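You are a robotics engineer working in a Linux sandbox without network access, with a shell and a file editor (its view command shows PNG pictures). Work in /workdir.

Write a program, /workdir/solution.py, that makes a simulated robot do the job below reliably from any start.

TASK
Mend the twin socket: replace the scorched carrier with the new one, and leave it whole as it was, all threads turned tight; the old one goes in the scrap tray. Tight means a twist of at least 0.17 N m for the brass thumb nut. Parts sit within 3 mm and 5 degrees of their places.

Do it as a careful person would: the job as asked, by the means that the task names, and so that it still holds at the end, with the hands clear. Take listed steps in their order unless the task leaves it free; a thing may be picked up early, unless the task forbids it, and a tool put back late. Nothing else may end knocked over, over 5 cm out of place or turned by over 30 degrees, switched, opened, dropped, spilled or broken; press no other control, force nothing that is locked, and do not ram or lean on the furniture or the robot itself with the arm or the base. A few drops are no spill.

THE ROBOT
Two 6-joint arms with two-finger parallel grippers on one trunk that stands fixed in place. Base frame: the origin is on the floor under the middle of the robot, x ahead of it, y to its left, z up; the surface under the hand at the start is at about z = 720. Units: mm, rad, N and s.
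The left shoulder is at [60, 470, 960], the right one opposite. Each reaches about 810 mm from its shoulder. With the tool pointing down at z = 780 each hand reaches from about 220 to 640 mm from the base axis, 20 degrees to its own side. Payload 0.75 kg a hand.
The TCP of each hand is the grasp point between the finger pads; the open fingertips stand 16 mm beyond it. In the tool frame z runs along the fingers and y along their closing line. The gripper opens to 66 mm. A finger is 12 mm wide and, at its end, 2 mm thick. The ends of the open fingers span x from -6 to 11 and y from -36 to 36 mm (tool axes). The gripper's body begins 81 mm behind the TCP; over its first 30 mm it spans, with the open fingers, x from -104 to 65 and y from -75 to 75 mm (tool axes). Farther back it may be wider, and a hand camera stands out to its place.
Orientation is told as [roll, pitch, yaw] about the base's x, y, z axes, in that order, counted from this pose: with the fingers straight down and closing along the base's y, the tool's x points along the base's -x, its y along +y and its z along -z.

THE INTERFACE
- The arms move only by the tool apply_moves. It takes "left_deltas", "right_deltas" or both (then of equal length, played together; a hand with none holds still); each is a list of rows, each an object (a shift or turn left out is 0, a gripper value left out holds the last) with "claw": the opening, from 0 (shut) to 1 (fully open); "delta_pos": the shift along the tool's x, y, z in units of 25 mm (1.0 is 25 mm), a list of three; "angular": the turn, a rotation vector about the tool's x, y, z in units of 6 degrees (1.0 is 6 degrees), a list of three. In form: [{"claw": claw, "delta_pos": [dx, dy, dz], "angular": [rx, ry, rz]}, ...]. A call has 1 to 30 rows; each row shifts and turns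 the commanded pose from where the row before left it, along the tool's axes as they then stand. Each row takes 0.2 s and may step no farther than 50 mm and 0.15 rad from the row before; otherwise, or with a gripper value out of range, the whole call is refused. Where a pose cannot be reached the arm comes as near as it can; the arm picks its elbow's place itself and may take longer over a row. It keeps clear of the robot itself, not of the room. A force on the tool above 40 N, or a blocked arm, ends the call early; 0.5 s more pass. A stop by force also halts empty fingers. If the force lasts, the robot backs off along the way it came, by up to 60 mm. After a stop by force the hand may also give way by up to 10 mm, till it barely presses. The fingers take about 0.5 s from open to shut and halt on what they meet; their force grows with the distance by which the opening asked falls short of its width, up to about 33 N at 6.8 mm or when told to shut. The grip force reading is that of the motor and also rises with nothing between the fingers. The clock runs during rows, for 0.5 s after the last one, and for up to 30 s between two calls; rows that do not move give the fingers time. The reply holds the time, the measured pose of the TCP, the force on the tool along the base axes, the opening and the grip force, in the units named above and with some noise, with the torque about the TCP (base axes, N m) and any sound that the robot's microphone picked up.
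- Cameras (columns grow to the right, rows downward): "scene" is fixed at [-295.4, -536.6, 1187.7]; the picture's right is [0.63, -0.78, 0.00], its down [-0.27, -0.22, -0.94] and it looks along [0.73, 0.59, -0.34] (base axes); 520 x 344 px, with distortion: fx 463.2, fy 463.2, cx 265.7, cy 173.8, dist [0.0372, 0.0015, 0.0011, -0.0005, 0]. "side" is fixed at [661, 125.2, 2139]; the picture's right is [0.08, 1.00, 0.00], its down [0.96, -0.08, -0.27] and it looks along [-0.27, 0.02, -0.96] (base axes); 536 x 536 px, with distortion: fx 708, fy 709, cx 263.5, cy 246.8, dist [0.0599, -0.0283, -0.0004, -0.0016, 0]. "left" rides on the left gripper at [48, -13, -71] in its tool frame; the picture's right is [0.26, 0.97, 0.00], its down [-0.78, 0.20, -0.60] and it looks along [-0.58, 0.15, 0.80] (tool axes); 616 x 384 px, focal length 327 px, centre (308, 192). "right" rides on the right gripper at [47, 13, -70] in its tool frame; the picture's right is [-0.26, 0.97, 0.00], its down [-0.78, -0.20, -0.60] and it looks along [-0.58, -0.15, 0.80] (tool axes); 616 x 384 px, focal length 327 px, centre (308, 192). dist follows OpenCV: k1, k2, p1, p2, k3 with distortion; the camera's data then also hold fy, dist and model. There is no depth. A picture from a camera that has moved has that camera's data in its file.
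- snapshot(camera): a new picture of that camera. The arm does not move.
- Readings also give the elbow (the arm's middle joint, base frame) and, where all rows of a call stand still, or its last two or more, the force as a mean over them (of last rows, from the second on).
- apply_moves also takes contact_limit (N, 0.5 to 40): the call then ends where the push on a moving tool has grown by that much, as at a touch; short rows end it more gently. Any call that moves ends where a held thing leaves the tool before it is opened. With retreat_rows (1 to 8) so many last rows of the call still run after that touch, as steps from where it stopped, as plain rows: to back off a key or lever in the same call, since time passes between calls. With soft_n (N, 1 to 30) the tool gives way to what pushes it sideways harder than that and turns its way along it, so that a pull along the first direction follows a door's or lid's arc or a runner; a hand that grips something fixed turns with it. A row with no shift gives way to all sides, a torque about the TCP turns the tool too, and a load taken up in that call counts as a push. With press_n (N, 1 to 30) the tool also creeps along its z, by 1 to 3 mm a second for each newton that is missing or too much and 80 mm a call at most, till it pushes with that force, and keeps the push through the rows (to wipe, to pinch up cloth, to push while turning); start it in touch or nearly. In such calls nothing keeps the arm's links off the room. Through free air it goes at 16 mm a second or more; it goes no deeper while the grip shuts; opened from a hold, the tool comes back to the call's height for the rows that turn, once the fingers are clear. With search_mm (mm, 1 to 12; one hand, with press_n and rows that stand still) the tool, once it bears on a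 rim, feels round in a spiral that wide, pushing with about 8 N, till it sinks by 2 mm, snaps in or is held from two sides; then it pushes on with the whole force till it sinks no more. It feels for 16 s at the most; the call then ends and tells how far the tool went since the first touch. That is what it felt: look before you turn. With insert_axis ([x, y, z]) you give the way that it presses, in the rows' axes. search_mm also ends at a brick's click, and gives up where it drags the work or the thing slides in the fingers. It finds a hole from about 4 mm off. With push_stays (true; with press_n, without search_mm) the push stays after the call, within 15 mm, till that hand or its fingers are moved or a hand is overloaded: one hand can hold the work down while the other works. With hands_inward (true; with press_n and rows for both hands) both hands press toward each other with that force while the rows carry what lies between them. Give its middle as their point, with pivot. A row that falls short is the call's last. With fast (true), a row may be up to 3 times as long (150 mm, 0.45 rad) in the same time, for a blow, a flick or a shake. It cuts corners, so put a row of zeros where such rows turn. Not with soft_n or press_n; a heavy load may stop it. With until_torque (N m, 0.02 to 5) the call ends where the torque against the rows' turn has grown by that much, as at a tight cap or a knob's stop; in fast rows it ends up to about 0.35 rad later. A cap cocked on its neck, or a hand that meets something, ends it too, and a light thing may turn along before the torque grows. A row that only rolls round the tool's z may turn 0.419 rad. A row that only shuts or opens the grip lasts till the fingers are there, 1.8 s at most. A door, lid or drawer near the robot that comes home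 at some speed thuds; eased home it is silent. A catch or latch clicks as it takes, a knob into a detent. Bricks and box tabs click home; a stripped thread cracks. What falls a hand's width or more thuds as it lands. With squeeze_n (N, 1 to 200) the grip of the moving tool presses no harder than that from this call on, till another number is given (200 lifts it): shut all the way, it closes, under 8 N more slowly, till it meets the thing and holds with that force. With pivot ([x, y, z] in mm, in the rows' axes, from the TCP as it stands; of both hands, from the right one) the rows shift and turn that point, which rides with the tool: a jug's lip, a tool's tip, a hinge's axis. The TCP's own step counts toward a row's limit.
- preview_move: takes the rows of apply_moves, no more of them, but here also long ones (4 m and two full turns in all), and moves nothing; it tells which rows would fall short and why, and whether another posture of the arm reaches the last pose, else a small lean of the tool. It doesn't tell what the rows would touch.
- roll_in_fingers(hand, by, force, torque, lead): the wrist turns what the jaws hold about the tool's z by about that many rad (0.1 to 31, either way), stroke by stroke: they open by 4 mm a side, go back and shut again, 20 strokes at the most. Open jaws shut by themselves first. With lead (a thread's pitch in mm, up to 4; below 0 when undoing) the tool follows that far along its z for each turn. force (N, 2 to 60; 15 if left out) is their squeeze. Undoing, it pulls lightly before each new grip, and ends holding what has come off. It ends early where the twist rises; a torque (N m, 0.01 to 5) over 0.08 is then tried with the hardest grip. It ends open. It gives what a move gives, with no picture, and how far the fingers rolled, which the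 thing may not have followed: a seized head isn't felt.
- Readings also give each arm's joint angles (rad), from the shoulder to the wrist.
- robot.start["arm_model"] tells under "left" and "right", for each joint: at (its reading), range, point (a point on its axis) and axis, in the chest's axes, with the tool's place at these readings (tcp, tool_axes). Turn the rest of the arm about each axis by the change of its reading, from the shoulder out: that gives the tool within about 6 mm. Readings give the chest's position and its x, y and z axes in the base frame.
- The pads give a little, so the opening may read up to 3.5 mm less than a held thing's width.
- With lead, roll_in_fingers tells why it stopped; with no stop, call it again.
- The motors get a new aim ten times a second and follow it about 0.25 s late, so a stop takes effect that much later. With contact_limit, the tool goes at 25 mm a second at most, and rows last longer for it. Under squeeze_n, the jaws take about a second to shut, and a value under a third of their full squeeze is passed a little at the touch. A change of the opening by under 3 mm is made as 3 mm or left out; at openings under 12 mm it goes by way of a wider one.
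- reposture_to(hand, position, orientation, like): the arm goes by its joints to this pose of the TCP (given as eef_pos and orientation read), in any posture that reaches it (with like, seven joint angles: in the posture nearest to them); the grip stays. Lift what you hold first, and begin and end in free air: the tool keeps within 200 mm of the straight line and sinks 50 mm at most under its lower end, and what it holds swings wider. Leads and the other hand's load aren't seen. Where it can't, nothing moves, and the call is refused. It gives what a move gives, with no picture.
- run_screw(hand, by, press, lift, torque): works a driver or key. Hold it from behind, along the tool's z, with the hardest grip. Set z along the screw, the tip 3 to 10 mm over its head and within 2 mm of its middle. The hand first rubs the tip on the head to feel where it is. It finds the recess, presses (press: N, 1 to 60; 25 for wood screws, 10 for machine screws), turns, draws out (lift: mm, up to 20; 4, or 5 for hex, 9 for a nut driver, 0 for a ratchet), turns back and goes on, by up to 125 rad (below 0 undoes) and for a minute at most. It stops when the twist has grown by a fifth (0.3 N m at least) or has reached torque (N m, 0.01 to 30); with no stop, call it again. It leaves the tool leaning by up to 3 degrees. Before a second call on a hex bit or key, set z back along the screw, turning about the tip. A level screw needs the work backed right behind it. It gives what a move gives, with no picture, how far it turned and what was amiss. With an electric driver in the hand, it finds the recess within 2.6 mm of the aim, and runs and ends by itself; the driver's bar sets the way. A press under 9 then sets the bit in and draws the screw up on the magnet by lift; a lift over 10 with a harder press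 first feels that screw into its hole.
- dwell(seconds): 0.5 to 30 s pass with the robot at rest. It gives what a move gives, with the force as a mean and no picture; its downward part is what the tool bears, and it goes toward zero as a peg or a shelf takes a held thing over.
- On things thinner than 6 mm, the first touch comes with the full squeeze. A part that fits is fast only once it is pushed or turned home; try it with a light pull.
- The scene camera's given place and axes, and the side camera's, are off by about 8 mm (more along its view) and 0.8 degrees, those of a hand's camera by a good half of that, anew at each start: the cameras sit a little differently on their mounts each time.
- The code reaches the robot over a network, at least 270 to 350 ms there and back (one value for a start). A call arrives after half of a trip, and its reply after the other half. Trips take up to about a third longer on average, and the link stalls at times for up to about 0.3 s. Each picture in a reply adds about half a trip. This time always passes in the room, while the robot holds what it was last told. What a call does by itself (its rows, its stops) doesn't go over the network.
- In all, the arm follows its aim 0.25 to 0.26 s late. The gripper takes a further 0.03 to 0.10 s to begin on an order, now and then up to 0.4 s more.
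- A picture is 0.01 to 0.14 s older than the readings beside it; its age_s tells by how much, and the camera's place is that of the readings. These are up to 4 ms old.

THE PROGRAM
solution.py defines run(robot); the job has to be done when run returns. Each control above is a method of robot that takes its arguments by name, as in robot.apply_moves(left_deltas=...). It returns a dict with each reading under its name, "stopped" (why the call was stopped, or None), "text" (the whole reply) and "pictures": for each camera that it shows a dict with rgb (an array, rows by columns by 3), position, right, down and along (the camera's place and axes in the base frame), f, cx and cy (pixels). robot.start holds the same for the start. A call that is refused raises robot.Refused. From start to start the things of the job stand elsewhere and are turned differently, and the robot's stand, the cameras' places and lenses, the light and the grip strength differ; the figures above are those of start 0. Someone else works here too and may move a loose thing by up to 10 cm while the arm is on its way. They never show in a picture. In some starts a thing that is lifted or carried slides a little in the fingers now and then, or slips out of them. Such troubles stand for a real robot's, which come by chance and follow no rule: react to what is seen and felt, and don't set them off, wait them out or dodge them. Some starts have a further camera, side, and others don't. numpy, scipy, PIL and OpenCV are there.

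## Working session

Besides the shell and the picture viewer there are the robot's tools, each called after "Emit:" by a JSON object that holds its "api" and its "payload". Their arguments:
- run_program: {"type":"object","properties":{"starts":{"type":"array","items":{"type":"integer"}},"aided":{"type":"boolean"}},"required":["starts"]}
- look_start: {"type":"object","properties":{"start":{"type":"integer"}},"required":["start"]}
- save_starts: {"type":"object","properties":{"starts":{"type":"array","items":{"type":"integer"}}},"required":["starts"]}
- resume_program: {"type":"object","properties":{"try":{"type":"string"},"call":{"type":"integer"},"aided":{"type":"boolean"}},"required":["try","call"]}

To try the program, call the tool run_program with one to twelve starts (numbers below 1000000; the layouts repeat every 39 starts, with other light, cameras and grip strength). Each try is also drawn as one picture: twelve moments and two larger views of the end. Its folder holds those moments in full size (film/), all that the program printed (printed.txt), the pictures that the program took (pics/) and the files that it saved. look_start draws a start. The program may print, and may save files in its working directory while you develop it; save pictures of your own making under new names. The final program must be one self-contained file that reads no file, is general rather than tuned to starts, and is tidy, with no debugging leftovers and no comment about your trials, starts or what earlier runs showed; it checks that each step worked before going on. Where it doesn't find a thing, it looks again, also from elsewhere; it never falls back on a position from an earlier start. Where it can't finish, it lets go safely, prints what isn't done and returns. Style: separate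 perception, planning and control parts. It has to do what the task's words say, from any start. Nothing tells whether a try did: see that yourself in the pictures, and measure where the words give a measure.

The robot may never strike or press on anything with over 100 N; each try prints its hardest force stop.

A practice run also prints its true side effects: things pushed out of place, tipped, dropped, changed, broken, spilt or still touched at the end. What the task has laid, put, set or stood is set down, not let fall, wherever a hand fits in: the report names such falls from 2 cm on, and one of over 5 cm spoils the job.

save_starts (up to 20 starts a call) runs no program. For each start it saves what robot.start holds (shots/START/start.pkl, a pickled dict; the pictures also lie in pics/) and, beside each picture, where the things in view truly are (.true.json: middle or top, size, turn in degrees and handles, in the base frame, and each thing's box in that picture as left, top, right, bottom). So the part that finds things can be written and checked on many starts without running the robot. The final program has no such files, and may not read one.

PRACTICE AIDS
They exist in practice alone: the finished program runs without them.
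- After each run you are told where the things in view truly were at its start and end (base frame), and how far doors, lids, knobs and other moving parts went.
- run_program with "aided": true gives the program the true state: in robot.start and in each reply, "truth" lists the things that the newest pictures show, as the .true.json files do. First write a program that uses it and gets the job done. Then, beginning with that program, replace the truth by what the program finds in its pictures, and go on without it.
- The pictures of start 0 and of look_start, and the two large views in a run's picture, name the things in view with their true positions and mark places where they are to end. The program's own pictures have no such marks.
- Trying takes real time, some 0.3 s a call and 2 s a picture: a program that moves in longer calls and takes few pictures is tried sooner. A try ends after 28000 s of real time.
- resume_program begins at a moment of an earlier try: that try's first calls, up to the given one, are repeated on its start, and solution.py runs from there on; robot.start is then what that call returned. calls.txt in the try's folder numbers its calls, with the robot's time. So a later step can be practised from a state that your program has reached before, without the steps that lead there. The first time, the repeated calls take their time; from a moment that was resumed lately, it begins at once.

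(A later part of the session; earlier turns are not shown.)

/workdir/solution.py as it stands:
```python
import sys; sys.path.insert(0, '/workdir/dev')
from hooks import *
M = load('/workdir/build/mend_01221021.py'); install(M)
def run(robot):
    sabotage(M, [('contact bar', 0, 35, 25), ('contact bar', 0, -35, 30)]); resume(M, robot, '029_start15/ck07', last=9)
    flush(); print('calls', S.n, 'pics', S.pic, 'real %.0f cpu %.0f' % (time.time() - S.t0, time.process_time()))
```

View /tmp/m.png

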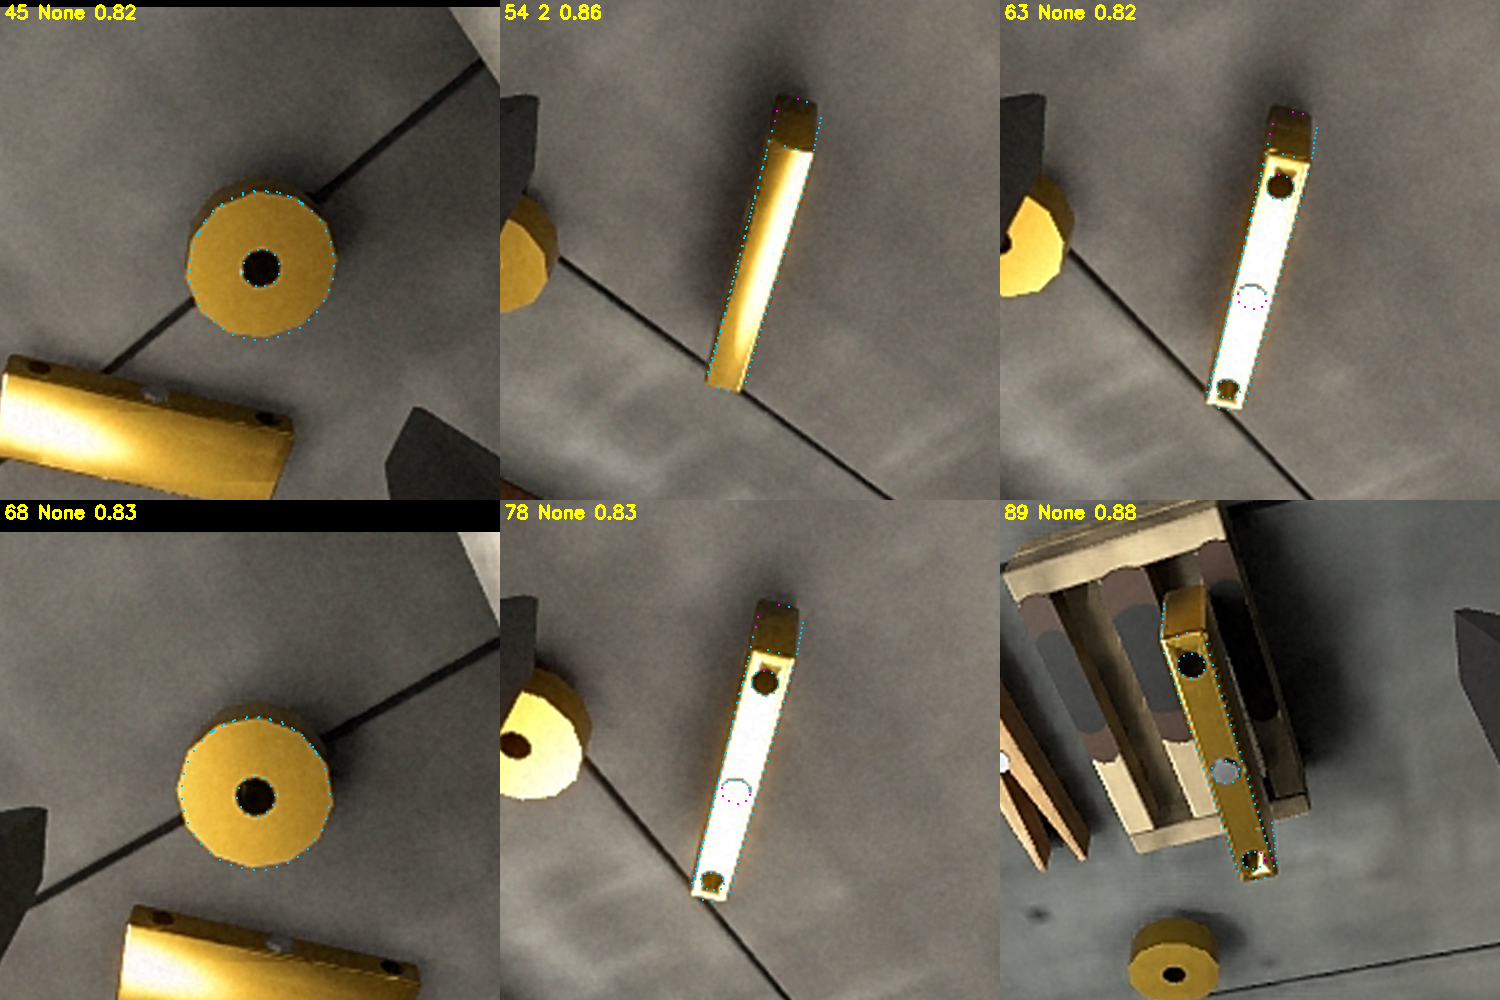

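```bash
cd /workdir; wc -l src/*; ls tools; ls runs | tail -5; cat tools/mk.sh; cat tools/build.sh
```

```text
  108 src/p0_geometry.py
  284 src/p1_tracker.py
  426 src/p2_scene.py
  294 src/p3_planning.py
  236 src/p4_control.py
  564 src/p5_job.py
 1912 total
att.py
build.sh
cal2.py
calib.py
ed.py
g.sh
idv.py
ins.py
layouts.pkl
ld.py
mk.sh
mont.py
ortho.py
park.py
park39.py
plan.py
reach.py
show.py
sum.py
summ.py
surv.py
t.py
tmap.py
tr.sh
tu.sh
v.py
029_start36
029_start4
029_start6
029_start7
030_start15
#!/bin/bash
# mk.sh [body]  : builds, freezes a version, writes the dev wrapper as solution.py
cd /workdir; tools/build.sh || exit 1
v=build/mend_$(date +%d%H%M%S).py; cp build/mend.py $v
body=${1:-"M.run(robot)"}
cat > solution.py <<P
import sys; sys.path.insert(0, '/workdir/dev')
from hooks import *
M = load('/workdir/$v'); install(M)
def run(robot):
    $body
    flush(); print('calls', S.n, 'pics', S.pic, 'real %.0f cpu %.0f' % (time.time() - S.t0, time.process_time()))
P
#!/bin/bash
cd /workdir
python3 - <<'P'
import glob
open('build/mend.py','w').write('\n\n'.join(open(f).read().rstrip('\n')+'\n' for f in sorted(glob.glob('src/p*.py'))))
P
python3 -c "import sys;sys.path.insert(0,'build');import mend"
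```

```bash
cd /workdir; cat src/p0_geometry.py; cat src/p1_tracker.py
```

```text
"""Mends the twin socket: swaps the scorched carrier for the new one and closes the socket again.

The program has five parts: geometry, perception, planning, control and the job itself.
Lengths are in mm, angles in rad, and poses are 4 x 4 matrices.
"""
import itertools
from contextlib import contextmanager, suppress
from functools import partial

import cv2
import numpy as np
from scipy.ndimage import map_coordinates
from scipy.spatial.transform import Rotation

# ======================================================================================
# Geometry
# ======================================================================================

TABLE = 720.
FINGERTIP = 17.
X, Y, UP = np.eye(3)
FINGERS_DOWN = np.diag([-1., 1., -1.])


def turn(vector):
    return cv2.Rodrigues(np.array(vector, float))[0]


def turn_vector(matrix):
    return Rotation.from_matrix(matrix).as_rotvec()


def nearest_turn(matrix):
    u, _, v = np.linalg.svd(matrix)
    return u @ v


def pose(position=(0, 0, 0), rotation=np.eye(3)):
    T = np.eye(4)
    T[:3, :3], T[:3, 3] = rotation, position
    return T


def level(position, yaw=0.):
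    return pose(position, turn(UP * yaw))


def yaw_of(T):
    return np.arctan2(T[1, 0], T[0, 0])


def on_table(T):
    return level(np.r_[T[:2, 3], TABLE], yaw_of(T))


def inverse(T):
    return pose(-T[:3, :3].T @ T[:3, 3], T[:3, :3].T)


def apply(T, points):
    return np.asarray(points) @ T[:3, :3].T + T[:3, 3]


def shifted(T, shift):
    return pose(T[:3, 3] + shift, T[:3, :3])


def gap(A, B):
    """The shift and the turn from A to B, in the base's axes."""
    return np.r_[B[:3, 3] - A[:3, 3], turn_vector(B[:3, :3] @ A[:3, :3].T)]


def stepped(T, step):
    """T moved by a shift and a turn in the base's axes."""
    return pose(T[:3, 3] + step[:3], turn(step[3:]) @ T[:3, :3])


def offset(A, B):
    """The shift and the turn from A to B, in A's axes."""
    return gap(np.eye(4), inverse(A) @ B)


def nudged(T, step):
    """T moved by a shift and a turn in its own axes."""
    return T @ pose(step[:3], turn(step[3:]))


def norm(vector):
    return np.linalg.norm(vector, axis=-1)


def unit(vector):
    return vector / (norm(vector)[..., None] + 1e-12)


def spread(shift, height, tilt, yaw):
    """The covariance of a pose, from its standard deviations in mm and degrees."""
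    return np.diag(np.r_[np.broadcast_to(shift, 2), height, np.radians(np.r_[np.broadcast_to(tilt, 2), yaw])] ** 2)


class Trouble(Exception):
    """A step did not work, but may when tried again."""


class DeadEnd(Exception):
    """The job cannot go on."""


# ======================================================================================
# Perception: fitting the outline of a model to a hand camera's picture
# ======================================================================================

# Colour channels; a shape names the one in which it is brighter than its surroundings.
# Metal may glare or look black, so on it any change of colour or brightness is an edge.
RED, WHITE, YELLOW, DARK, METAL, LIGHT = range(6)
CHANNELS = np.array([[1, -1, 0], [0, 0, .6], [.25, .5, -.75], [-.2, -.2, -.2], [.17, .33, -.5], [.2, .2, .2]], np.float32)

# Corners of convex pieces that cover one finger, with y counted from its pad.
FINGER_PIECES = [
    [(7.6, 0, 17.2), (7.6, 2.2, 17.2), (-2.3, 0, 16.4), (18.5, 24.3, -36), (-20.7, 5, -36), (-20, 24, -36), (15, 5, -36)],
    [(24, 0, -47), (24, 22, -47), (15, 32, -45), (-20, 32, -45), (-20, 3, -45), (20, 0, -55), (20, 30, -55)]]


class View:
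    """A picture of a hand camera."""

    def __init__(self, picture):
        self.rgb = np.asarray(picture['rgb'], np.float32)
        self.rows, self.columns = self.rgb.shape[:2]
        self.focal = picture['f']
        self.centre = np.array([picture['cx'], picture['cy']])
        axes = np.array([picture['right'], picture['down'], picture['along']], float).T
        self.stated = pose(picture['position'], nearest_turn(axes))
        self.planes = cv2.GaussianBlur(self.rgb, (0, 0), .7) @ CHANNELS.T
        self.blind = np.zeros((self.rows, self.columns), bool)
        self.eye = self.tool_read = None
        self.gradients = {}

    @property
    def camera(self):
        """The camera's pose in the base frame, as far as it is known now."""
        return self.eye.true(self.tool_read) @ inverse(self.eye.mount)

    def project(self, points):
        return points[..., :2] / np.maximum(points[..., 2:], 5.) * self.focal + self.centre

    def pixel(self, uv):
        return (np.clip(uv[..., 1] + .5, 0, self.rows - 1).astype(int),
                np.clip(uv[..., 0] + .5, 0, self.columns - 1).astype(int))

    def sees(self, uv, margin=3):
        inside = (uv > margin).all(-1) & (uv < np.array([self.columns, self.rows]) - 1 - margin).all(-1)
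        return inside & ~self.blind[self.pixel(uv)]

    def mask(self, corners):
        """Leaves out what lies behind a convex body, given by its corners in the camera's frame."""
        hull = cv2.convexHull(np.round(self.project(corners)).astype(np.int32))
        covered = cv2.fillConvexPoly(np.zeros(self.blind.shape, np.uint8), hull, 1)
        self.blind |= cv2.dilate(covered, np.ones((7, 7), np.uint8)) > 0

    def gradient(self, blur):
        if blur not in self.gradients:
            planes = [cv2.GaussianBlur(plane, (0, 0), blur) for plane in cv2.split(self.planes)]
            slopes = [[cv2.Sobel(plane, -1, 1, 0), cv2.Sobel(plane, -1, 0, 1)] for plane in planes]
            self.gradients[blur] = (np.array(slopes).transpose(0, 2, 3, 1) * (blur / 8)).astype(np.float16)
        return self.gradients[blur]


class Shape:
    """A piece of a model.

    edges(eye) gives rows of point, tangent and outward direction as seen from the eye;
    hides(points, eye) tells which points it covers. A shape that is 'sunk' into the one
    listed before it is not covered by that one.
    """
    channel, weight, step, solid, sunk = None, 1., 3., False, False

    def __init__(self, at=(0, 0, 0), **fields):
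        self.at = at if np.shape(at) == (4, 4) else pose(at)
        self.__dict__.update(fields)

    def segment(self, a, b, out):
        a, b = np.asarray(a, float), np.asarray(b, float)
        count = max(2, int(norm(b - a) / self.step))
        points = a + (b - a) * ((np.arange(count) + .5) / count)[:, None]
        return np.c_[points, np.tile(np.r_[unit(b - a), out], (count, 1))]

    def circle(self, height=0.):
        count = max(10, int(2 * np.pi * abs(self.radius) / self.step))
        angles = (np.arange(count) + .5) * 2 * np.pi / count
        out = np.c_[np.cos(angles), np.sin(angles), 0 * angles]
        return np.c_[out * self.radius + UP * height, np.cross(UP, out), out]


class Line(Shape):
    def edges(self, eye):
        return self.segment(self.a, self.b, self.out)


class Ring(Shape):
    """A round spot; with a radius below 0, a round gap in its channel."""

    def edges(self, eye):
        return self.circle()[:None if unit(eye)[2] > .2 else 0]


class Box(Shape):
    """Stands on its origin. Its edges are rounded, the upright ones by 'corner' more."""
    solid, rounding, corner = True, 0., 0.

    def edges(self, eye):
        middle = UP * self.size[2] / 2
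        half, eye = np.array(self.size) / 2 - self.rounding, eye - middle
        rows = [np.zeros((0, 9))]
        for a, sb, sc in itertools.product(range(3), (-1, 1), (-1, 1)):
            along, b, c = np.eye(3)[a], np.eye(3)[a - 2] * sb, np.eye(3)[a - 1] * sc
            extra = self.corner * (a == 2)
            point = (b + c) * (half - extra)
            facing = sum((eye - point) @ side > 0 for side in (b, c))
            if facing == 1 or (facing == 2 and self.channel == METAL and a != 2):
                out = unit(np.cross(along, eye - point) if facing == 1 else b + c)
                out *= np.sign(out @ (b + c))
                point = middle + point + out * (self.rounding + extra)
                reach = along * (half[a] - .7 - self.corner + extra)
                rows.append(self.segment(point - reach, point + reach, out))
        return np.vstack(rows)

    def hides(self, points, eye):
        half = np.array(self.size) / 2 - (.35 * self.rounding + .25)
        rays, points = eye - points + 1e-9, points - UP * self.size[2] / 2
        a, b = (-half - points) / rays, (half - points) / rays
        return np.maximum(np.minimum(a, b).max(1), 0) < np.minimum(np.maximum(a, b).min(1), 1)


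class Cylinder(Shape):
    """Stands on its origin. The far rim of a 'faint' one does not show."""
    solid, faint = True, False

    def edges(self, eye):
        foot, top = self.circle(), self.circle(self.height)
        near = foot[:, 6:] @ eye > self.radius
        rows = [top[near | (eye[2] > self.height)], foot[near | (eye[2] < 0 and not self.faint)]]
        if norm(eye[:2]) > 1.2 * self.radius:
            for side in (-1, 1):
                out = turn(UP * side * np.arccos(self.radius / norm(eye[:2]))) @ unit(eye * [1, 1, 0])
                rows.append(self.segment(out * self.radius, out * self.radius + UP * self.height, out))
        return np.vstack(rows)

    def hides(self, points, eye):
        rays = eye - points + 1e-9
        a, b = (.2 - points[:, 2]) / rays[:, 2], (self.height - .2 - points[:, 2]) / rays[:, 2]
        first, last = np.maximum(np.minimum(a, b), 0), np.minimum(np.maximum(a, b), 1)
        closest = np.clip(-(points * rays)[:, :2].sum(1) / norm(rays[:, :2]) ** 2, first, last)
        return (first < last) & (norm((points + rays * closest[:, None])[:, :2]) < self.radius - .2)


def moved(shapes, T):
    return [type(shape)(**{**shape.__dict__, 'at': T @ shape.at}) for shape in shapes]


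def contrast(channel, fall):
    """How much of an edge each point has; fall(channel) tells how a channel falls off outward there."""
    own, metal = fall(channel), channel == METAL
    return np.where(metal, np.hypot(own, .4 * fall(np.full_like(channel, LIGHT))), own) if metal.any() else own


class Outline:
    """The edge points of a model that the camera sees. T and the blockers are in the camera's frame."""

    def __init__(self, view, model, T, blockers=(), margin=3):
        eye, rows = inverse(T)[:3, 3], [np.zeros((0, 13))]
        body = -1
        for index, shape in enumerate(model):
            body = body if shape.sunk else index
            if shape.channel is not None:
                edges, R = shape.edges(apply(inverse(shape.at), eye)), shape.at[:3, :3]
                rows.append(np.c_[apply(shape.at, edges[:, :3]), edges[:, 3:6] @ R.T, edges[:, 6:] @ R.T,
                                  np.tile([shape.channel, shape.weight, index, body], (len(edges), 1))])
        rows = np.vstack(rows)
        keep = (apply(T, rows[:, :3])[:, 2] > 15) & view.sees(view.project(apply(T, rows[:, :3])), margin)
        for index, shape in enumerate(list(model) + moved(blockers, inverse(T))):
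            if shape.solid:
                local = inverse(shape.at)
                keep &= ~shape.hides(apply(local, rows[:, :3]), apply(local, eye)) | (rows[:, 11:] == index).any(1)
        rows = rows[keep]
        self.points, self.channel, self.weight = rows[:, :3], rows[:, 9].astype(int), rows[:, 10]
        self.shape = rows[:, 11].astype(int)
        self.uv = view.project(apply(T, self.points))
        self.along = unit(view.project(apply(T, self.points + .1 * rows[:, 3:6])) - self.uv)
        normal = self.along[:, ::-1] * [-1, 1]
        outward = view.project(apply(T, self.points + .1 * rows[:, 6:9])) - self.uv
        self.normal = normal * np.sign((outward * normal).sum(1, keepdims=True) + 1e-12)

    def peaks(self, view, reach):
        """The offsets along each normal at which the picture has a fitting edge, and how clear each is."""
        steps = np.arange(-reach - 1.5, reach + 2.)
        uv = (self.uv + np.array([-1.2, 0, 1.2])[:, None, None] * self.along)[:, :, None] + self.normal[:, None] * steps[:, None]

        def fall(channel):
            index = [uv[..., 1], uv[..., 0], np.broadcast_to(channel[:, None], uv.shape[:3])]
            return -np.diff(map_coordinates(view.planes, index, order=1, mode='nearest').mean(0)).T

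        drop = contrast(self.channel, fall).T
        a, b, c = drop[:, :-2], drop[:, 1:-1], drop[:, 2:]
        at = steps[1:-2] + .5 + np.clip(.5 * (a - c) / np.minimum(a - 2 * b + c, -1e-6), -.5, .5)
        seen = view.sees(self.uv[:, None] + self.normal[:, None] * at[..., None], 1)
        strength = np.where((b > a) & (b >= c) & (b > 0) & seen, b, 0)
        best = np.argsort(-strength, axis=1)[:, :3]
        at, strength = np.take_along_axis(at, best, 1), np.take_along_axis(strength, best, 1)
        return at, strength ** 2 / (strength ** 2 + 2.5 ** 2) * np.sqrt(strength / (strength[:, :1] + 1e-6))


class Fit:
    """A model's pose T in the camera, fitted to the picture's edges from a first guess.

    share is the part of the outline that lies on edges. info and pull are the curvature and
    the slope, at T, of the log likelihood that the picture gives.
    """

    def __init__(self, view, model, T, prior, doubt, blockers=(), swell=.6):
        self.T, self.share, self.count, self.score = T, 0., 0, -np.inf
        known = np.zeros((8, 8))
        known[:6, :6], known[6:, 6:] = np.linalg.inv(doubt), np.eye(2) / swell ** 2
        bloom = np.zeros(2)
        for scale in (5, 3, 1.8, 1.2, .9):
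            outline = Outline(view, model, T, blockers)
            if len(outline.points) < 8:
                return
            at, clear = outline.peaks(view, int(2.5 * scale + 2))
            blooms = np.c_[np.array([0, 1, 0, -1, 0, 1])[outline.channel], np.isin(outline.channel, (YELLOW, METAL))]
            weight = outline.weight / (4 * scale ** 2)
            for _ in range(3):
                points = apply(T, outline.points)
                miss = at - (((view.project(points) - outline.uv) * outline.normal).sum(1) + blooms @ bloom)[:, None]
                match = clear * np.exp(-.5 * (miss / scale) ** 2)
                match /= match.sum(1, keepdims=True) + .15
                across = outline.normal * view.focal / points[:, 2:]
                slope = np.c_[across, -(across * points[:, :2]).sum(1) / points[:, 2]] @ T[:3, :3]
                J = np.c_[slope, np.cross(outline.points, slope), blooms]
                H = (J.T * match.sum(1) * weight) @ J + known
                step = np.linalg.solve(H, J.T @ ((match * miss).sum(1) * weight) - known @ np.r_[offset(prior, T), bloom])
                T, bloom = nudged(T, step[:6]), bloom + step[6:]
        self.T, self.outline, self.count = T, outline, len(outline.points)
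        self.hit = (clear * np.exp(-.5 * (miss / 1.2) ** 2)).max(1)
        self.share = np.average(self.hit, weights=outline.weight)
        self.pull = known[:6, :6] @ offset(prior, T)
        self.doubt = np.linalg.inv(H)[:6, :6]
        self.info = np.linalg.inv(self.doubt) - known[:6, :6]
        self.score = (self.hit - .25) @ outline.weight - .5 * offset(prior, T) @ self.pull

    @property
    def good(self):
        return self.count >= 15 and self.share >= .5


def guesses(view, model, prior, doubt, blockers):
    """A few distinct poses near the prior whose outlines lie well on the picture's edges."""
    outline = Outline(view, model, prior, blockers, margin=-60)
    if len(outline.points) < 8:
        return []
    random = np.random.default_rng(0)
    some = random.permutation(len(outline.points))[:160]
    points, normal, root = outline.points[some], outline.normal[some], np.linalg.cholesky(doubt)

    def projected(samples):
        steps = samples @ root.T
        turned = np.einsum('kij,nj->kni', Rotation.from_rotvec(steps[:, 3:]).as_matrix(), points)
        return view.project(apply(prior, turned + steps[:, None, :3]))

    samples = random.normal(size=(2500, 6)) * random.uniform(.3, 1.4, (2500, 1))
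    for blur, jitter in ((6, .3), (4, .18), (2.5, .1), (2.5, 0)):
        uv = projected(samples)
        slopes, pixels = view.gradient(blur), view.pixel(uv)
        edge = np.maximum(contrast(outline.channel[some], lambda channel: -(slopes[(channel, *pixels)] * normal).sum(-1)), 0)
        rating = ((edge / (edge + 6) - .12) * view.sees(uv, 1)) @ outline.weight[some] - .15 * (samples ** 2).sum(1)
        samples = samples[np.argsort(-rating)[:40]]
        if jitter:
            noise = random.normal(size=(800, 6)) * jitter * random.uniform(.2, 1, (800, 1))
            samples = np.r_[samples, np.repeat(samples, 20, 0) + noise]
    uv, chosen = projected(samples), []
    for index in range(len(samples)):
        if all(np.abs(((uv[index] - uv[other]) * normal).sum(1)).mean() > 2.5 for other in chosen):
            chosen.append(index)
    return [nudged(prior, root @ samples[index]) for index in chosen[:3]]


def locate(view, model, prior, doubt, blockers=(), **options):
    """The best fit of a model near its prior pose in the camera; doubt is in the model's axes."""
    starts = [prior] + guesses(view, model, prior, doubt, blockers)
    return max((Fit(view, model, T, prior, doubt, blockers, **options) for T in starts), key=lambda fit: fit.score)
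```

```bash
cd /workdir; cat src/p2_scene.py
```

```text
# ======================================================================================
# Perception: the parts, and where they are
# ======================================================================================

CORNERS = list(itertools.product((-1, 1), (-1, 1)))
STUD_X, STUD_HEIGHT = 60., 54.
SLOT_Y, SLOT_FLOOR = 9.5, 8.
GUIDE_HEIGHT = 6.
TRAY_FLOOR = 4.

# Kinds of surface in the table map; STRANGE is whatever does not look like bare table.
REDDISH, WHITISH, BRASSY, GREENISH, STRANGE = range(5)


class Part:
    """A thing of the job, with its origin at the middle of its underside and x along its length.

    local is its pose in its parent, which is another part, an arm, or None for the table.
    marks tell how it shows in the table map: kind of surface, outer size, inner size and weight.
    It is gripped across its width, with the fingertips at tip_height above its underside, and
    it comes clear of its seat when lifted by depth. On its way in it may catch at the heights
    in rims, and it is home when it reads less than slack too high. If it hides its seat when
    held, the seat is looked at from so far aside.
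    The hand may have one of the turns and leans; the jaws can turn a loose part by one of the skews.
    """
    marks = ()
    tilt = .15
    blur = spread(.1, .15, .08, .08)
    shows_well = True
    tip_height, opening, squeeze, depth = 4., 66., 20., GUIDE_HEIGHT
    rims, slack, aside = [GUIDE_HEIGHT], 1.8, 0.
    turns, leans, skews = np.radians([0, 180]), np.radians([-10, 0, 8, 16, 23, 30]), [0.]
    easy_lean = .35
    attitudes, attitude = [None], None

    def __init__(self, name, parent=None, position=(0, 0, 0)):
        self.name, self.parent = name, parent
        self.seat = pose(position)
        self.local = None if parent is None else self.seat
        self.failed_grasps = []

    @property
    def T(self):
        return self.local if self.parent is None else self.parent.T @ self.local

    @property
    def root(self):
        return self.parent.root if isinstance(self.parent, Part) else self

    @property
    def height(self):
        return self.size[2]

    @property
    def held_well(self):
        """Whether the fingers that hold it still reach at least half as far down it as they should."""
        return apply(inverse(self.local), UP * FINGERTIP)[2] < (self.tip_height + self.size[2]) / 2

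    def corners(self, T):
        """The corners of its underside when it is at T."""
        return apply(T, np.c_[CORNERS, np.zeros(4)] * self.size / 2)

    def lie(self, attitude):
        """Only a small part has more than one attitude."""


class SmallPart(Part):
    """A brass part, which may lie tipped over after a fall.

    Its attitude is then the number of quarter turns about the line along which it must be gripped
    to be turned back, and its axes, size and grasps are those of the body as it lies.
    """
    attitudes, frame, crosswise = [None, 1, 2], np.eye(4), 0.

    def lie(self, attitude):
        kind, before = type(self), self.frame
        for name in ('frame', 'size', 'shapes', 'marks', 'tip_height', 'opening', 'turns', 'leans', 'easy_lean'):
            setattr(self, name, getattr(kind, name))
        if attitude is not None:
            R = turn(Y * attitude * np.pi / 2) @ turn(UP * self.crosswise)
            self.size = np.abs(R) @ kind.size
            self.frame = pose((UP * self.size[2] - R @ UP * kind.size[2]) / 2, R)
            self.shapes, self.marks = moved(kind.shapes, self.frame), outlined(BRASSY, *np.maximum(self.size[:2], 12))
            self.tip_height, self.opening = max(self.size[2] / 2 - 4, 1.5), min(self.size[1] + 14, Part.opening)
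            self.turns, self.leans, self.easy_lean = Part.turns if attitude == 1 else kind.turns, np.radians([0, 20, 40, -48]), .6
        self.attitude, self.local = attitude, self.local @ before @ inverse(self.frame)


def outlined(kind, length, width):
    return [(kind, (length, width), (0, 0), 1.), (kind, (length + 36, width + 36), (length + 14, width + 14), -.8)]


class Block(Part):
    size = (200., 100., 20.)
    height = size[2] + STUD_HEIGHT + 4
    marks = [(REDDISH, (200, 100), (165, 70), 1.), (WHITISH, (150, 56), (0, 0), .5), (REDDISH, (236, 136), (214, 114), -1.)]
    shapes = ([Box(size=size, rounding=4.5, channel=RED, step=5.)]
              + [Ring((side * 88.3, 0, 20), radius=2.8, channel=DARK, sunk=True) for side in (-1, 1)]
              + [Box((x * 29.6, y * 23.1, 20), size=(19.5, 2.6, GUIDE_HEIGHT), rounding=.8, channel=WHITE) for x, y in CORNERS]
              + [Box((side * 38, 0, 20), size=(2.6, 31, GUIDE_HEIGHT), rounding=.8, channel=WHITE) for side in (-1, 1)]
              + [Cylinder((side * STUD_X, 0, 20), radius=3., height=STUD_HEIGHT) for side in (-1, 1)])


class Cover(Part):
    size = (152., 58., 40.)
    marks = outlined(WHITISH, 152, 58)
    tip_height, squeeze, depth = 20., 25., STUD_HEIGHT
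    rims, slack, aside = [STUD_HEIGHT, 24., 10.], 4.5, 85.
    shapes = ([Box(size=(152.2, 58.3, 40), rounding=6., channel=WHITE, step=4.)]
              + [Ring((x * 23, y * SLOT_Y, 30.8), radius=2.6, channel=DARK, sunk=True, step=1.5) for x, y in CORNERS])


class Nut(SmallPart):
    size = (24., 24., 12.)
    marks = outlined(BRASSY, 20, 20)
    tip_height, opening, squeeze, depth = 3.8, 36., 33., 8.
    rims, slack, tight = [depth], 4.4, False
    turns, leans, easy_lean = np.radians(np.arange(0, 360, 45)), np.radians([0, 16, 30]), .12
    shapes = [Cylinder((0, 0, 2.3), radius=12.15, height=8.8, channel=METAL, step=2.),
              Ring((0, 0, 11.1), radius=3.1, channel=METAL, sunk=True, step=1.5),
              Cylinder((0, 0, -1.7), radius=6.75, height=4., channel=METAL, step=2., faint=True),
              Ring(pose((0, 0, -1.7), FINGERS_DOWN), radius=3.1, channel=METAL, sunk=True, step=1.5)]


class Bar(SmallPart):
    size, crosswise = (58., 8., 20.), np.pi / 2
    marks = outlined(BRASSY, 58, 12)
    tip_height, opening, depth = 11.5, 14.5, 9.
    rims = [depth]
    shapes = ([Box(size=size, rounding=1.5, channel=METAL, step=2.)]
              + [Ring((side * 22.8, 0, 20), radius=2.3, channel=DARK, sunk=True, step=1.5) for side in (-1, 1)]
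              + [Ring((0, 0, 20.3), radius=2.6, channel=METAL, sunk=True, step=1.5)])


class NewCarrier(Part):
    size = (72., 42., 17.)
    marks = outlined(WHITISH, 72, 42)
    tilt, aside, skews = 7., 45., np.radians([0, -35, -20, 20, 35])
    shapes = ([Box(size=size, rounding=1.3, channel=WHITE, step=2.5)]
              + [Line(a=(-30, s * SLOT_Y + y * 4.8, 17), b=(30, s * SLOT_Y + y * 4.8, 17), out=-y * Y,
                      channel=LIGHT, sunk=True, step=2.5) for s, y in CORNERS]
              + [Line(a=(x * 30, s * SLOT_Y - 4, 17), b=(x * 30, s * SLOT_Y + 4, 17), out=-x * X,
                      channel=LIGHT, sunk=True, step=1.5) for s, x in CORNERS])


class OldCarrier(Part):
    size, skews = NewCarrier.size, NewCarrier.skews
    marks = outlined(STRANGE, 72, 42)
    shows_well = False
    shapes = [Box(size=size, rounding=.4, channel=YELLOW, step=2.5)]


class Tray(Part):
    size = (140., 110., 28.)
    marks = outlined(REDDISH, 134, 104) + [(WHITISH, (134, 104), (0, 0), -1.)]
    blur = spread(3, 4, 3, 2)
    seats = [level(UP * TRAY_FLOOR, yaw) for yaw in np.radians(range(0, 360, 30))]
    shapes = [Box(size=size, rounding=2., channel=RED, step=6., solid=False)]


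class Eye:
    """A hand camera: how it sits on the tool, and how far the tool's true pose is from its reading."""

    def __init__(self, picture, tool_read, width):
        view = View(picture)
        self.stated_mount = inverse(view.stated) @ tool_read
        self.mount = self.fit_mount(view, width)
        self.local = np.eye(4)
        self.last_read = tool_read

    def fit_mount(self, view, width):
        """The tool's pose in the camera, from the outline of the fingers."""
        lines = []
        for side in (-1, 1):
            for a, b, out, step in (((8.18, 3.26, 14), (13.93, 14.97, -14), (1, 1, 0), 1.),
                                    ((6, -.13, 17.08), (-2, .02, 16.42), (0, -.3, 1), .6),
                                    ((-3.1, .21, 14), (-12.96, 2.87, -14), (-1, -1, 0), 1.)):
                a, b, out = np.array([a + Y * width / 2, b + Y * width / 2, out]) * [1, side, 1]
                lines.append(Line(a=a, b=b, out=out, channel=DARK, step=step))
        fit = locate(view, moved(lines, self.stated_mount), np.eye(4), spread(4.5, 4.5, .25, .25), swell=.3)
        return fit.T @ self.stated_mount if fit.good else self.stated_mount

    def true(self, read):
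        return pose(read[:3, 3] + self.local[:3, 3], self.local[:3, :3] @ read[:3, :3])

    def as_read(self, T):
        """The readings for one true pose or for an array of them."""
        read = np.array(T)
        read[..., :3, 3] -= self.local[:3, 3]
        read[..., :3, :3] = self.local[:3, :3].T @ read[..., :3, :3]
        return read

    def view(self, picture, width):
        view = View(picture)
        for side, piece in itertools.product((-1, 1), FINGER_PIECES):
            view.mask(apply(self.mount, (np.array(piece) + Y * width / 2) * [1, side, 1]))
        view.eye, view.tool_read = self, view.stated @ self.stated_mount
        return view


class TableMap:
    """What some views show at a height, which may differ from cell to cell, as a grid over x and y."""
    CELL = 3.
    POINTS = np.stack(np.meshgrid(np.arange(120, 700, CELL), np.arange(-480, 680, CELL), indexing='ij'), -1)

    def __init__(self, views, height):
        points = np.dstack([self.POINTS, np.broadcast_to(height, self.POINTS.shape[:2])])
        total, weights = 0, 1e-12
        for view in views:
            local = apply(inverse(view.camera), points)
            uv = view.project(local).astype(np.float32)
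            steepness = (view.camera[2, 3] - height) / norm(local)
            weight = view.sees(uv) * (local[..., 2] > 0) * (steepness > .5) * steepness ** 16
            colours = cv2.remap(cv2.GaussianBlur(view.rgb, (0, 0), 1.), uv[..., 0], uv[..., 1], cv2.INTER_LINEAR)
            total = total + self.surfaces(colours, colours[weight > 0]) * weight[..., None]
            weights = weights + weight
        self.kinds = (total / weights[..., None]).astype(np.float32)
        self.seen = weights > 1e-9

    @staticmethod
    def surfaces(colours, seen):
        grey = seen[(np.ptp(seen, axis=1) < .25 * seen.max(1)) & (seen.max(1) > 35)]
        r, g, b = np.moveaxis((colours + 6) / (np.median(grey, axis=0) + 6 if len(grey) else 110), -1, 0)
        warm, yellow, least = (r - g) / (r + g), (g - b) / (g + b), np.minimum(np.minimum(r, g), b)
        reddish = np.clip((warm - .08) / .08, 0, 1) * np.clip((.4 - yellow) / .1, 0, 1)
        whitish = np.clip((least - 1.2) / .3, 0, 1)
        brassy = np.clip((yellow - .2) / .12, 0, 1) * np.clip((.2 - warm) / .05, 0, 1)
        greenish = np.clip((-warm - .04) / .04, 0, 1)
        strange = np.maximum(np.clip((np.hypot(warm, yellow) - .05) / .05, 0, 1), np.clip((least - 1.4) / .3, 0, 1))
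        return np.dstack([reddish, whitish, brassy, greenish, strange])

    @classmethod
    def cells(cls, points):
        """The indices of the cells under the points."""
        index = np.clip(np.round((points[..., :2] - cls.POINTS[0, 0]) / cls.CELL), 0, np.array(cls.POINTS.shape[:2]) - 1)
        return tuple(np.moveaxis(index.astype(np.int32), -1, 0))

    @classmethod
    def distances(cls, region):
        """How far each cell is from a region."""
        return np.minimum(cv2.distanceTransform(np.uint8(region == 0), cv2.DIST_L2, 3), 1e3) * cls.CELL

    @classmethod
    def covered(cls, part, T, margin):
        """The cells under a part at the pose T."""
        local = (cls.POINTS - T[:2, 3]) @ T[:2, :2]
        return (np.abs(local) < np.array(part.size[:2]) / 2 + margin).all(-1)

    @classmethod
    def stamp(cls, size, yaw, radius):
        """A rectangle turned by yaw, as a square patch of cells."""
        steps = np.arange(-int(radius / cls.CELL) - 1, int(radius / cls.CELL) + 2) * cls.CELL
        local = np.stack(np.meshgrid(steps, steps, indexing='ij'), -1) @ turn(UP * yaw)[:2, :2]
        return np.clip((np.array(size) / 2 - np.abs(local)).min(-1) / cls.CELL + .5, 0, 1) * (size[0] > 0)

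    def candidates(self, part, others, where):
        """The cells and yaws at which the map looks most like the part, and how much; others are known things."""
        kinds = self.kinds.copy()
        for other in others:
            for kind in (other.marks[0][0], STRANGE):
                kinds[..., kind][self.covered(other, other.T, 6)] = 0
        yaws, scores = np.radians(np.arange(0, 180, 6)), []
        for yaw in yaws:
            score = 0
            for kind, outer, inner, weight in part.marks:
                ring = self.stamp(outer, yaw, norm(outer) / 2) - self.stamp(inner, yaw, norm(outer) / 2)
                score = score + cv2.filter2D(kinds[..., kind], -1, ring * weight / ring.sum(), borderType=cv2.BORDER_CONSTANT)
            scores.append(score)
        best, found = np.max(scores, axis=0) * where, []
        while len(found) < 4 and best.max() > .15:
            cell = np.unravel_index(best.argmax(), best.shape)
            found.append((cell, yaws[np.argmax(scores, axis=0)[cell]], best[cell]))
            best[norm(self.POINTS - self.POINTS[cell]) < max(20, part.size[1] / 2)] = 0
        return found


class Scene:
    """The parts and the two eyes. One Kalman filter holds the eyes' errors and the poses on the table."""

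    def __init__(self, eyes):
        top = Block.size[2]
        self.block, self.tray, self.new = Block('socket'), Tray('scrap tray'), NewCarrier('new carrier')
        self.old = OldCarrier('scorched carrier', self.block, UP * top)
        self.cover = Cover('cover', self.block, UP * top)
        self.bars = [Bar('contact bar', self.old, (0, side * SLOT_Y, SLOT_FLOOR)) for side in (-1, 1)]
        self.nuts = [Nut('thumb nut', self.block, (side * STUD_X, 0, top + Cover.size[2])) for side in (-1, 1)]
        self.parts = [self.block, self.tray, self.new, self.old, self.cover] + self.bars + self.nuts
        self.bodies = list(eyes) + self.parts
        self.doubt = np.zeros((6 * len(self.bodies),) * 2)
        for eye in eyes:
            self.loosen(eye, spread(3, 4, 2.5, 3.5))

    def slot(self, body):
        index = 6 * self.bodies.index(body)
        return slice(index, index + 6)

    def loosen(self, body, doubt):
        self.doubt[self.slot(body), self.slot(body)] += doubt

    def lay(self, part, T, doubt):
        """Notes that a part lies on the table at T."""
        part.parent, part.local = None, T
        self.doubt[self.slot(part)], self.doubt[:, self.slot(part)] = 0, 0
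        self.loosen(part, doubt)

    def known(self):
        return [part for part in self.parts if part.root.local is not None]

    def standing(self):
        return [part for part in self.known() if part.parent is None]

    def family(self, part):
        """A part and all that rides on it."""
        return [part] + [member for child in self.parts if child.parent is part for member in self.family(child)]

    def model(self, part):
        shapes = list(part.shapes)
        for child in self.parts:
            if child.parent is part:
                own = moved(self.model(child), child.local)
                for shape in own[:0 if child.shows_well else len(child.shapes)]:
                    shape.channel = None
                shapes += own
        return shapes

    def blockers(self, view, part):
        """The shapes of all other parts, in the camera's frame."""
        family, camera = self.family(part), inverse(view.camera)
        return [shape for other in self.known() if other not in family
                for shape in moved([shape for shape in other.shapes if shape.solid], camera @ other.T)]

    def account_for_travel(self, view):
        """An eye's error changes with the arm's posture."""
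        way = gap(view.eye.last_read, view.tool_read)
        far, turned = min(norm(way[:3]), 300), min(norm(way[3:]), 2)
        view.eye.last_read = view.tool_read
        shift, tilt = .1 + .008 * far + 1.2 * turned, .04 + .0015 * far + .3 * turned
        self.loosen(view.eye, spread(shift, shift, tilt, tilt))

    def sensitivity(self, view, part):
        """How the part's pose in the camera, in the part's axes, follows from the filter's state."""
        H, R = np.zeros((6, len(self.doubt))), np.kron(np.eye(2), part.T[:3, :3].T)
        lever = np.eye(6)
        lever[:3, 3:] = np.cross(part.T[:3, 3] - view.eye.true(view.tool_read)[:3, 3], np.eye(3))
        H[:, self.slot(part)], H[:, self.slot(view.eye)] = R, -R @ lever
        return H

    def absorb(self, view, part, fit):
        H = self.sensitivity(view, part)
        expected = H @ self.doubt @ H.T + part.blur
        gain = self.doubt @ H.T @ np.linalg.inv(np.eye(6) + fit.info @ expected)
        step = gain @ (fit.info @ offset(inverse(view.camera) @ part.T, fit.T) + fit.pull)
        self.doubt -= gain @ fit.info @ H @ self.doubt
        self.doubt = (self.doubt + self.doubt.T) / 2
        for body in self.bodies:
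            if body.local is not None and getattr(body, 'parent', None) is None:
                body.local = stepped(body.local, step[self.slot(body)])

    def track(self, view, part):
        """Fits a part on the table, with all that rides on it, where it is expected; tells whether it is there."""
        self.account_for_travel(view)
        H = self.sensitivity(view, part)
        doubt = 2 * H @ self.doubt @ H.T + spread(.5, .5, .25, .25) + part.blur
        model, expected, blockers = self.model(part), inverse(view.camera) @ part.T, self.blockers(view, part)
        fit = locate(view, model, expected, doubt, blockers)
        if fit.share < .7:
            wider = locate(view, model, expected, doubt + spread(15, 0, 0, 8), blockers)
            if wider.good and wider.share > max(.6, fit.share + .1):
                self.loosen(part, spread(30, 0, 0, 15))
                fit = wider
        if fit.good:
            self.absorb(view, part, fit)
        return fit.good

    def measure(self, view, part, doubt):
        """Fits a part that rides on another or in a hand; tells whether it is there."""
        fit = locate(view, self.model(part), inverse(view.camera) @ part.T, doubt, self.blockers(view, part))
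        if fit.good:
            part.local = inverse(part.parent.T) @ view.camera @ fit.T
        return fit.good

    def spots(self, views, part, where, dropped):
        """The level poses at which the views of one eye show something like the part: weight, pose and the best view of it."""
        family, model, floor = self.family(part), self.model(part), np.full(where.shape, TABLE)
        others = [other for other in self.known() if other not in family and other.root.parent is None]
        for other in others if dropped else ():
            top = other.T[2, 3] + (TRAY_FLOOR if other is self.tray else other.size[2])
            floor = np.maximum(floor, top * TableMap.covered(other, other.T, 0))
        for cell, yaw, likeness in TableMap(views, floor + .8 * part.size[2]).candidates(part, others, where):
            if part.local is not None and np.cos(yaw - yaw_of(part.T)) < 0:
                yaw += np.pi
            T = level(np.r_[TableMap.POINTS[cell], floor[cell]], yaw)
            yield .5 + likeness, T, max(views, key=lambda view: len(Outline(view, model, inverse(view.camera) @ T).points)
                                        / norm(gap(T, view.camera)[:3]))

    def choose(self, part, spots, dropped):
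        """Lays a part in the attitude and at the one of the spots() where it fits best; tells whether it fits anywhere."""
        found, before = [], part.attitude
        for attitude in part.attitudes:
            part.lie(attitude)
            for weight, spot, view in spots():
                height, tilt = (4 + .2 * abs(spot[2, 3] - TABLE), 11) if dropped else (.2 + part.tilt / 2, part.tilt)
                doubt = spread(7, 6 + height / 2, max(3, tilt), 5 if max(part.size) > 30 else 20)
                fit = locate(view, self.model(part), inverse(view.camera) @ spot, doubt, self.blockers(view, part))
                T = view.camera @ fit.T
                if fit.good and fit.share > .55 and np.degrees(np.arccos(min(T[2, 2], 1))) < 12 + 1.5 * tilt:
                    T = level(np.r_[T[:2, 3], spot[2, 3] + part.tilt / 2], yaw_of(T))
                    found.append((weight * fit.score * fit.share ** 2, attitude, view, fit, T, spread(100, height, tilt, 30)))
        part.lie(before)
        if found:
            _, attitude, view, fit, T, doubt = max(found, key=lambda option: option[0])
            part.lie(attitude)
            self.lay(part, T, doubt)
            self.account_for_travel(view)
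            self.absorb(view, part, fit)
        return bool(found)

    def search(self, views, part, where, dropped=False):
        """Looks for a part in those cells of the table; a dropped one may lie on others. Tells whether it was found."""
        by_eye = [[view for view in views if view.eye is eye] for eye in {view.eye: None for view in views}]
        return self.choose(part, lambda: [spot for own in by_eye for spot in self.spots(own, part, where, dropped)], dropped)

    def identify(self, view, part):
        """Makes out, in a close view, which way up a small part lies."""
        spots = [(1., level(part.T[:3, 3], yaw_of(part.T) + quarter * np.pi / 2), view) for quarter in range(4)]
        return self.choose(part, lambda: spots, dropped=True)
```

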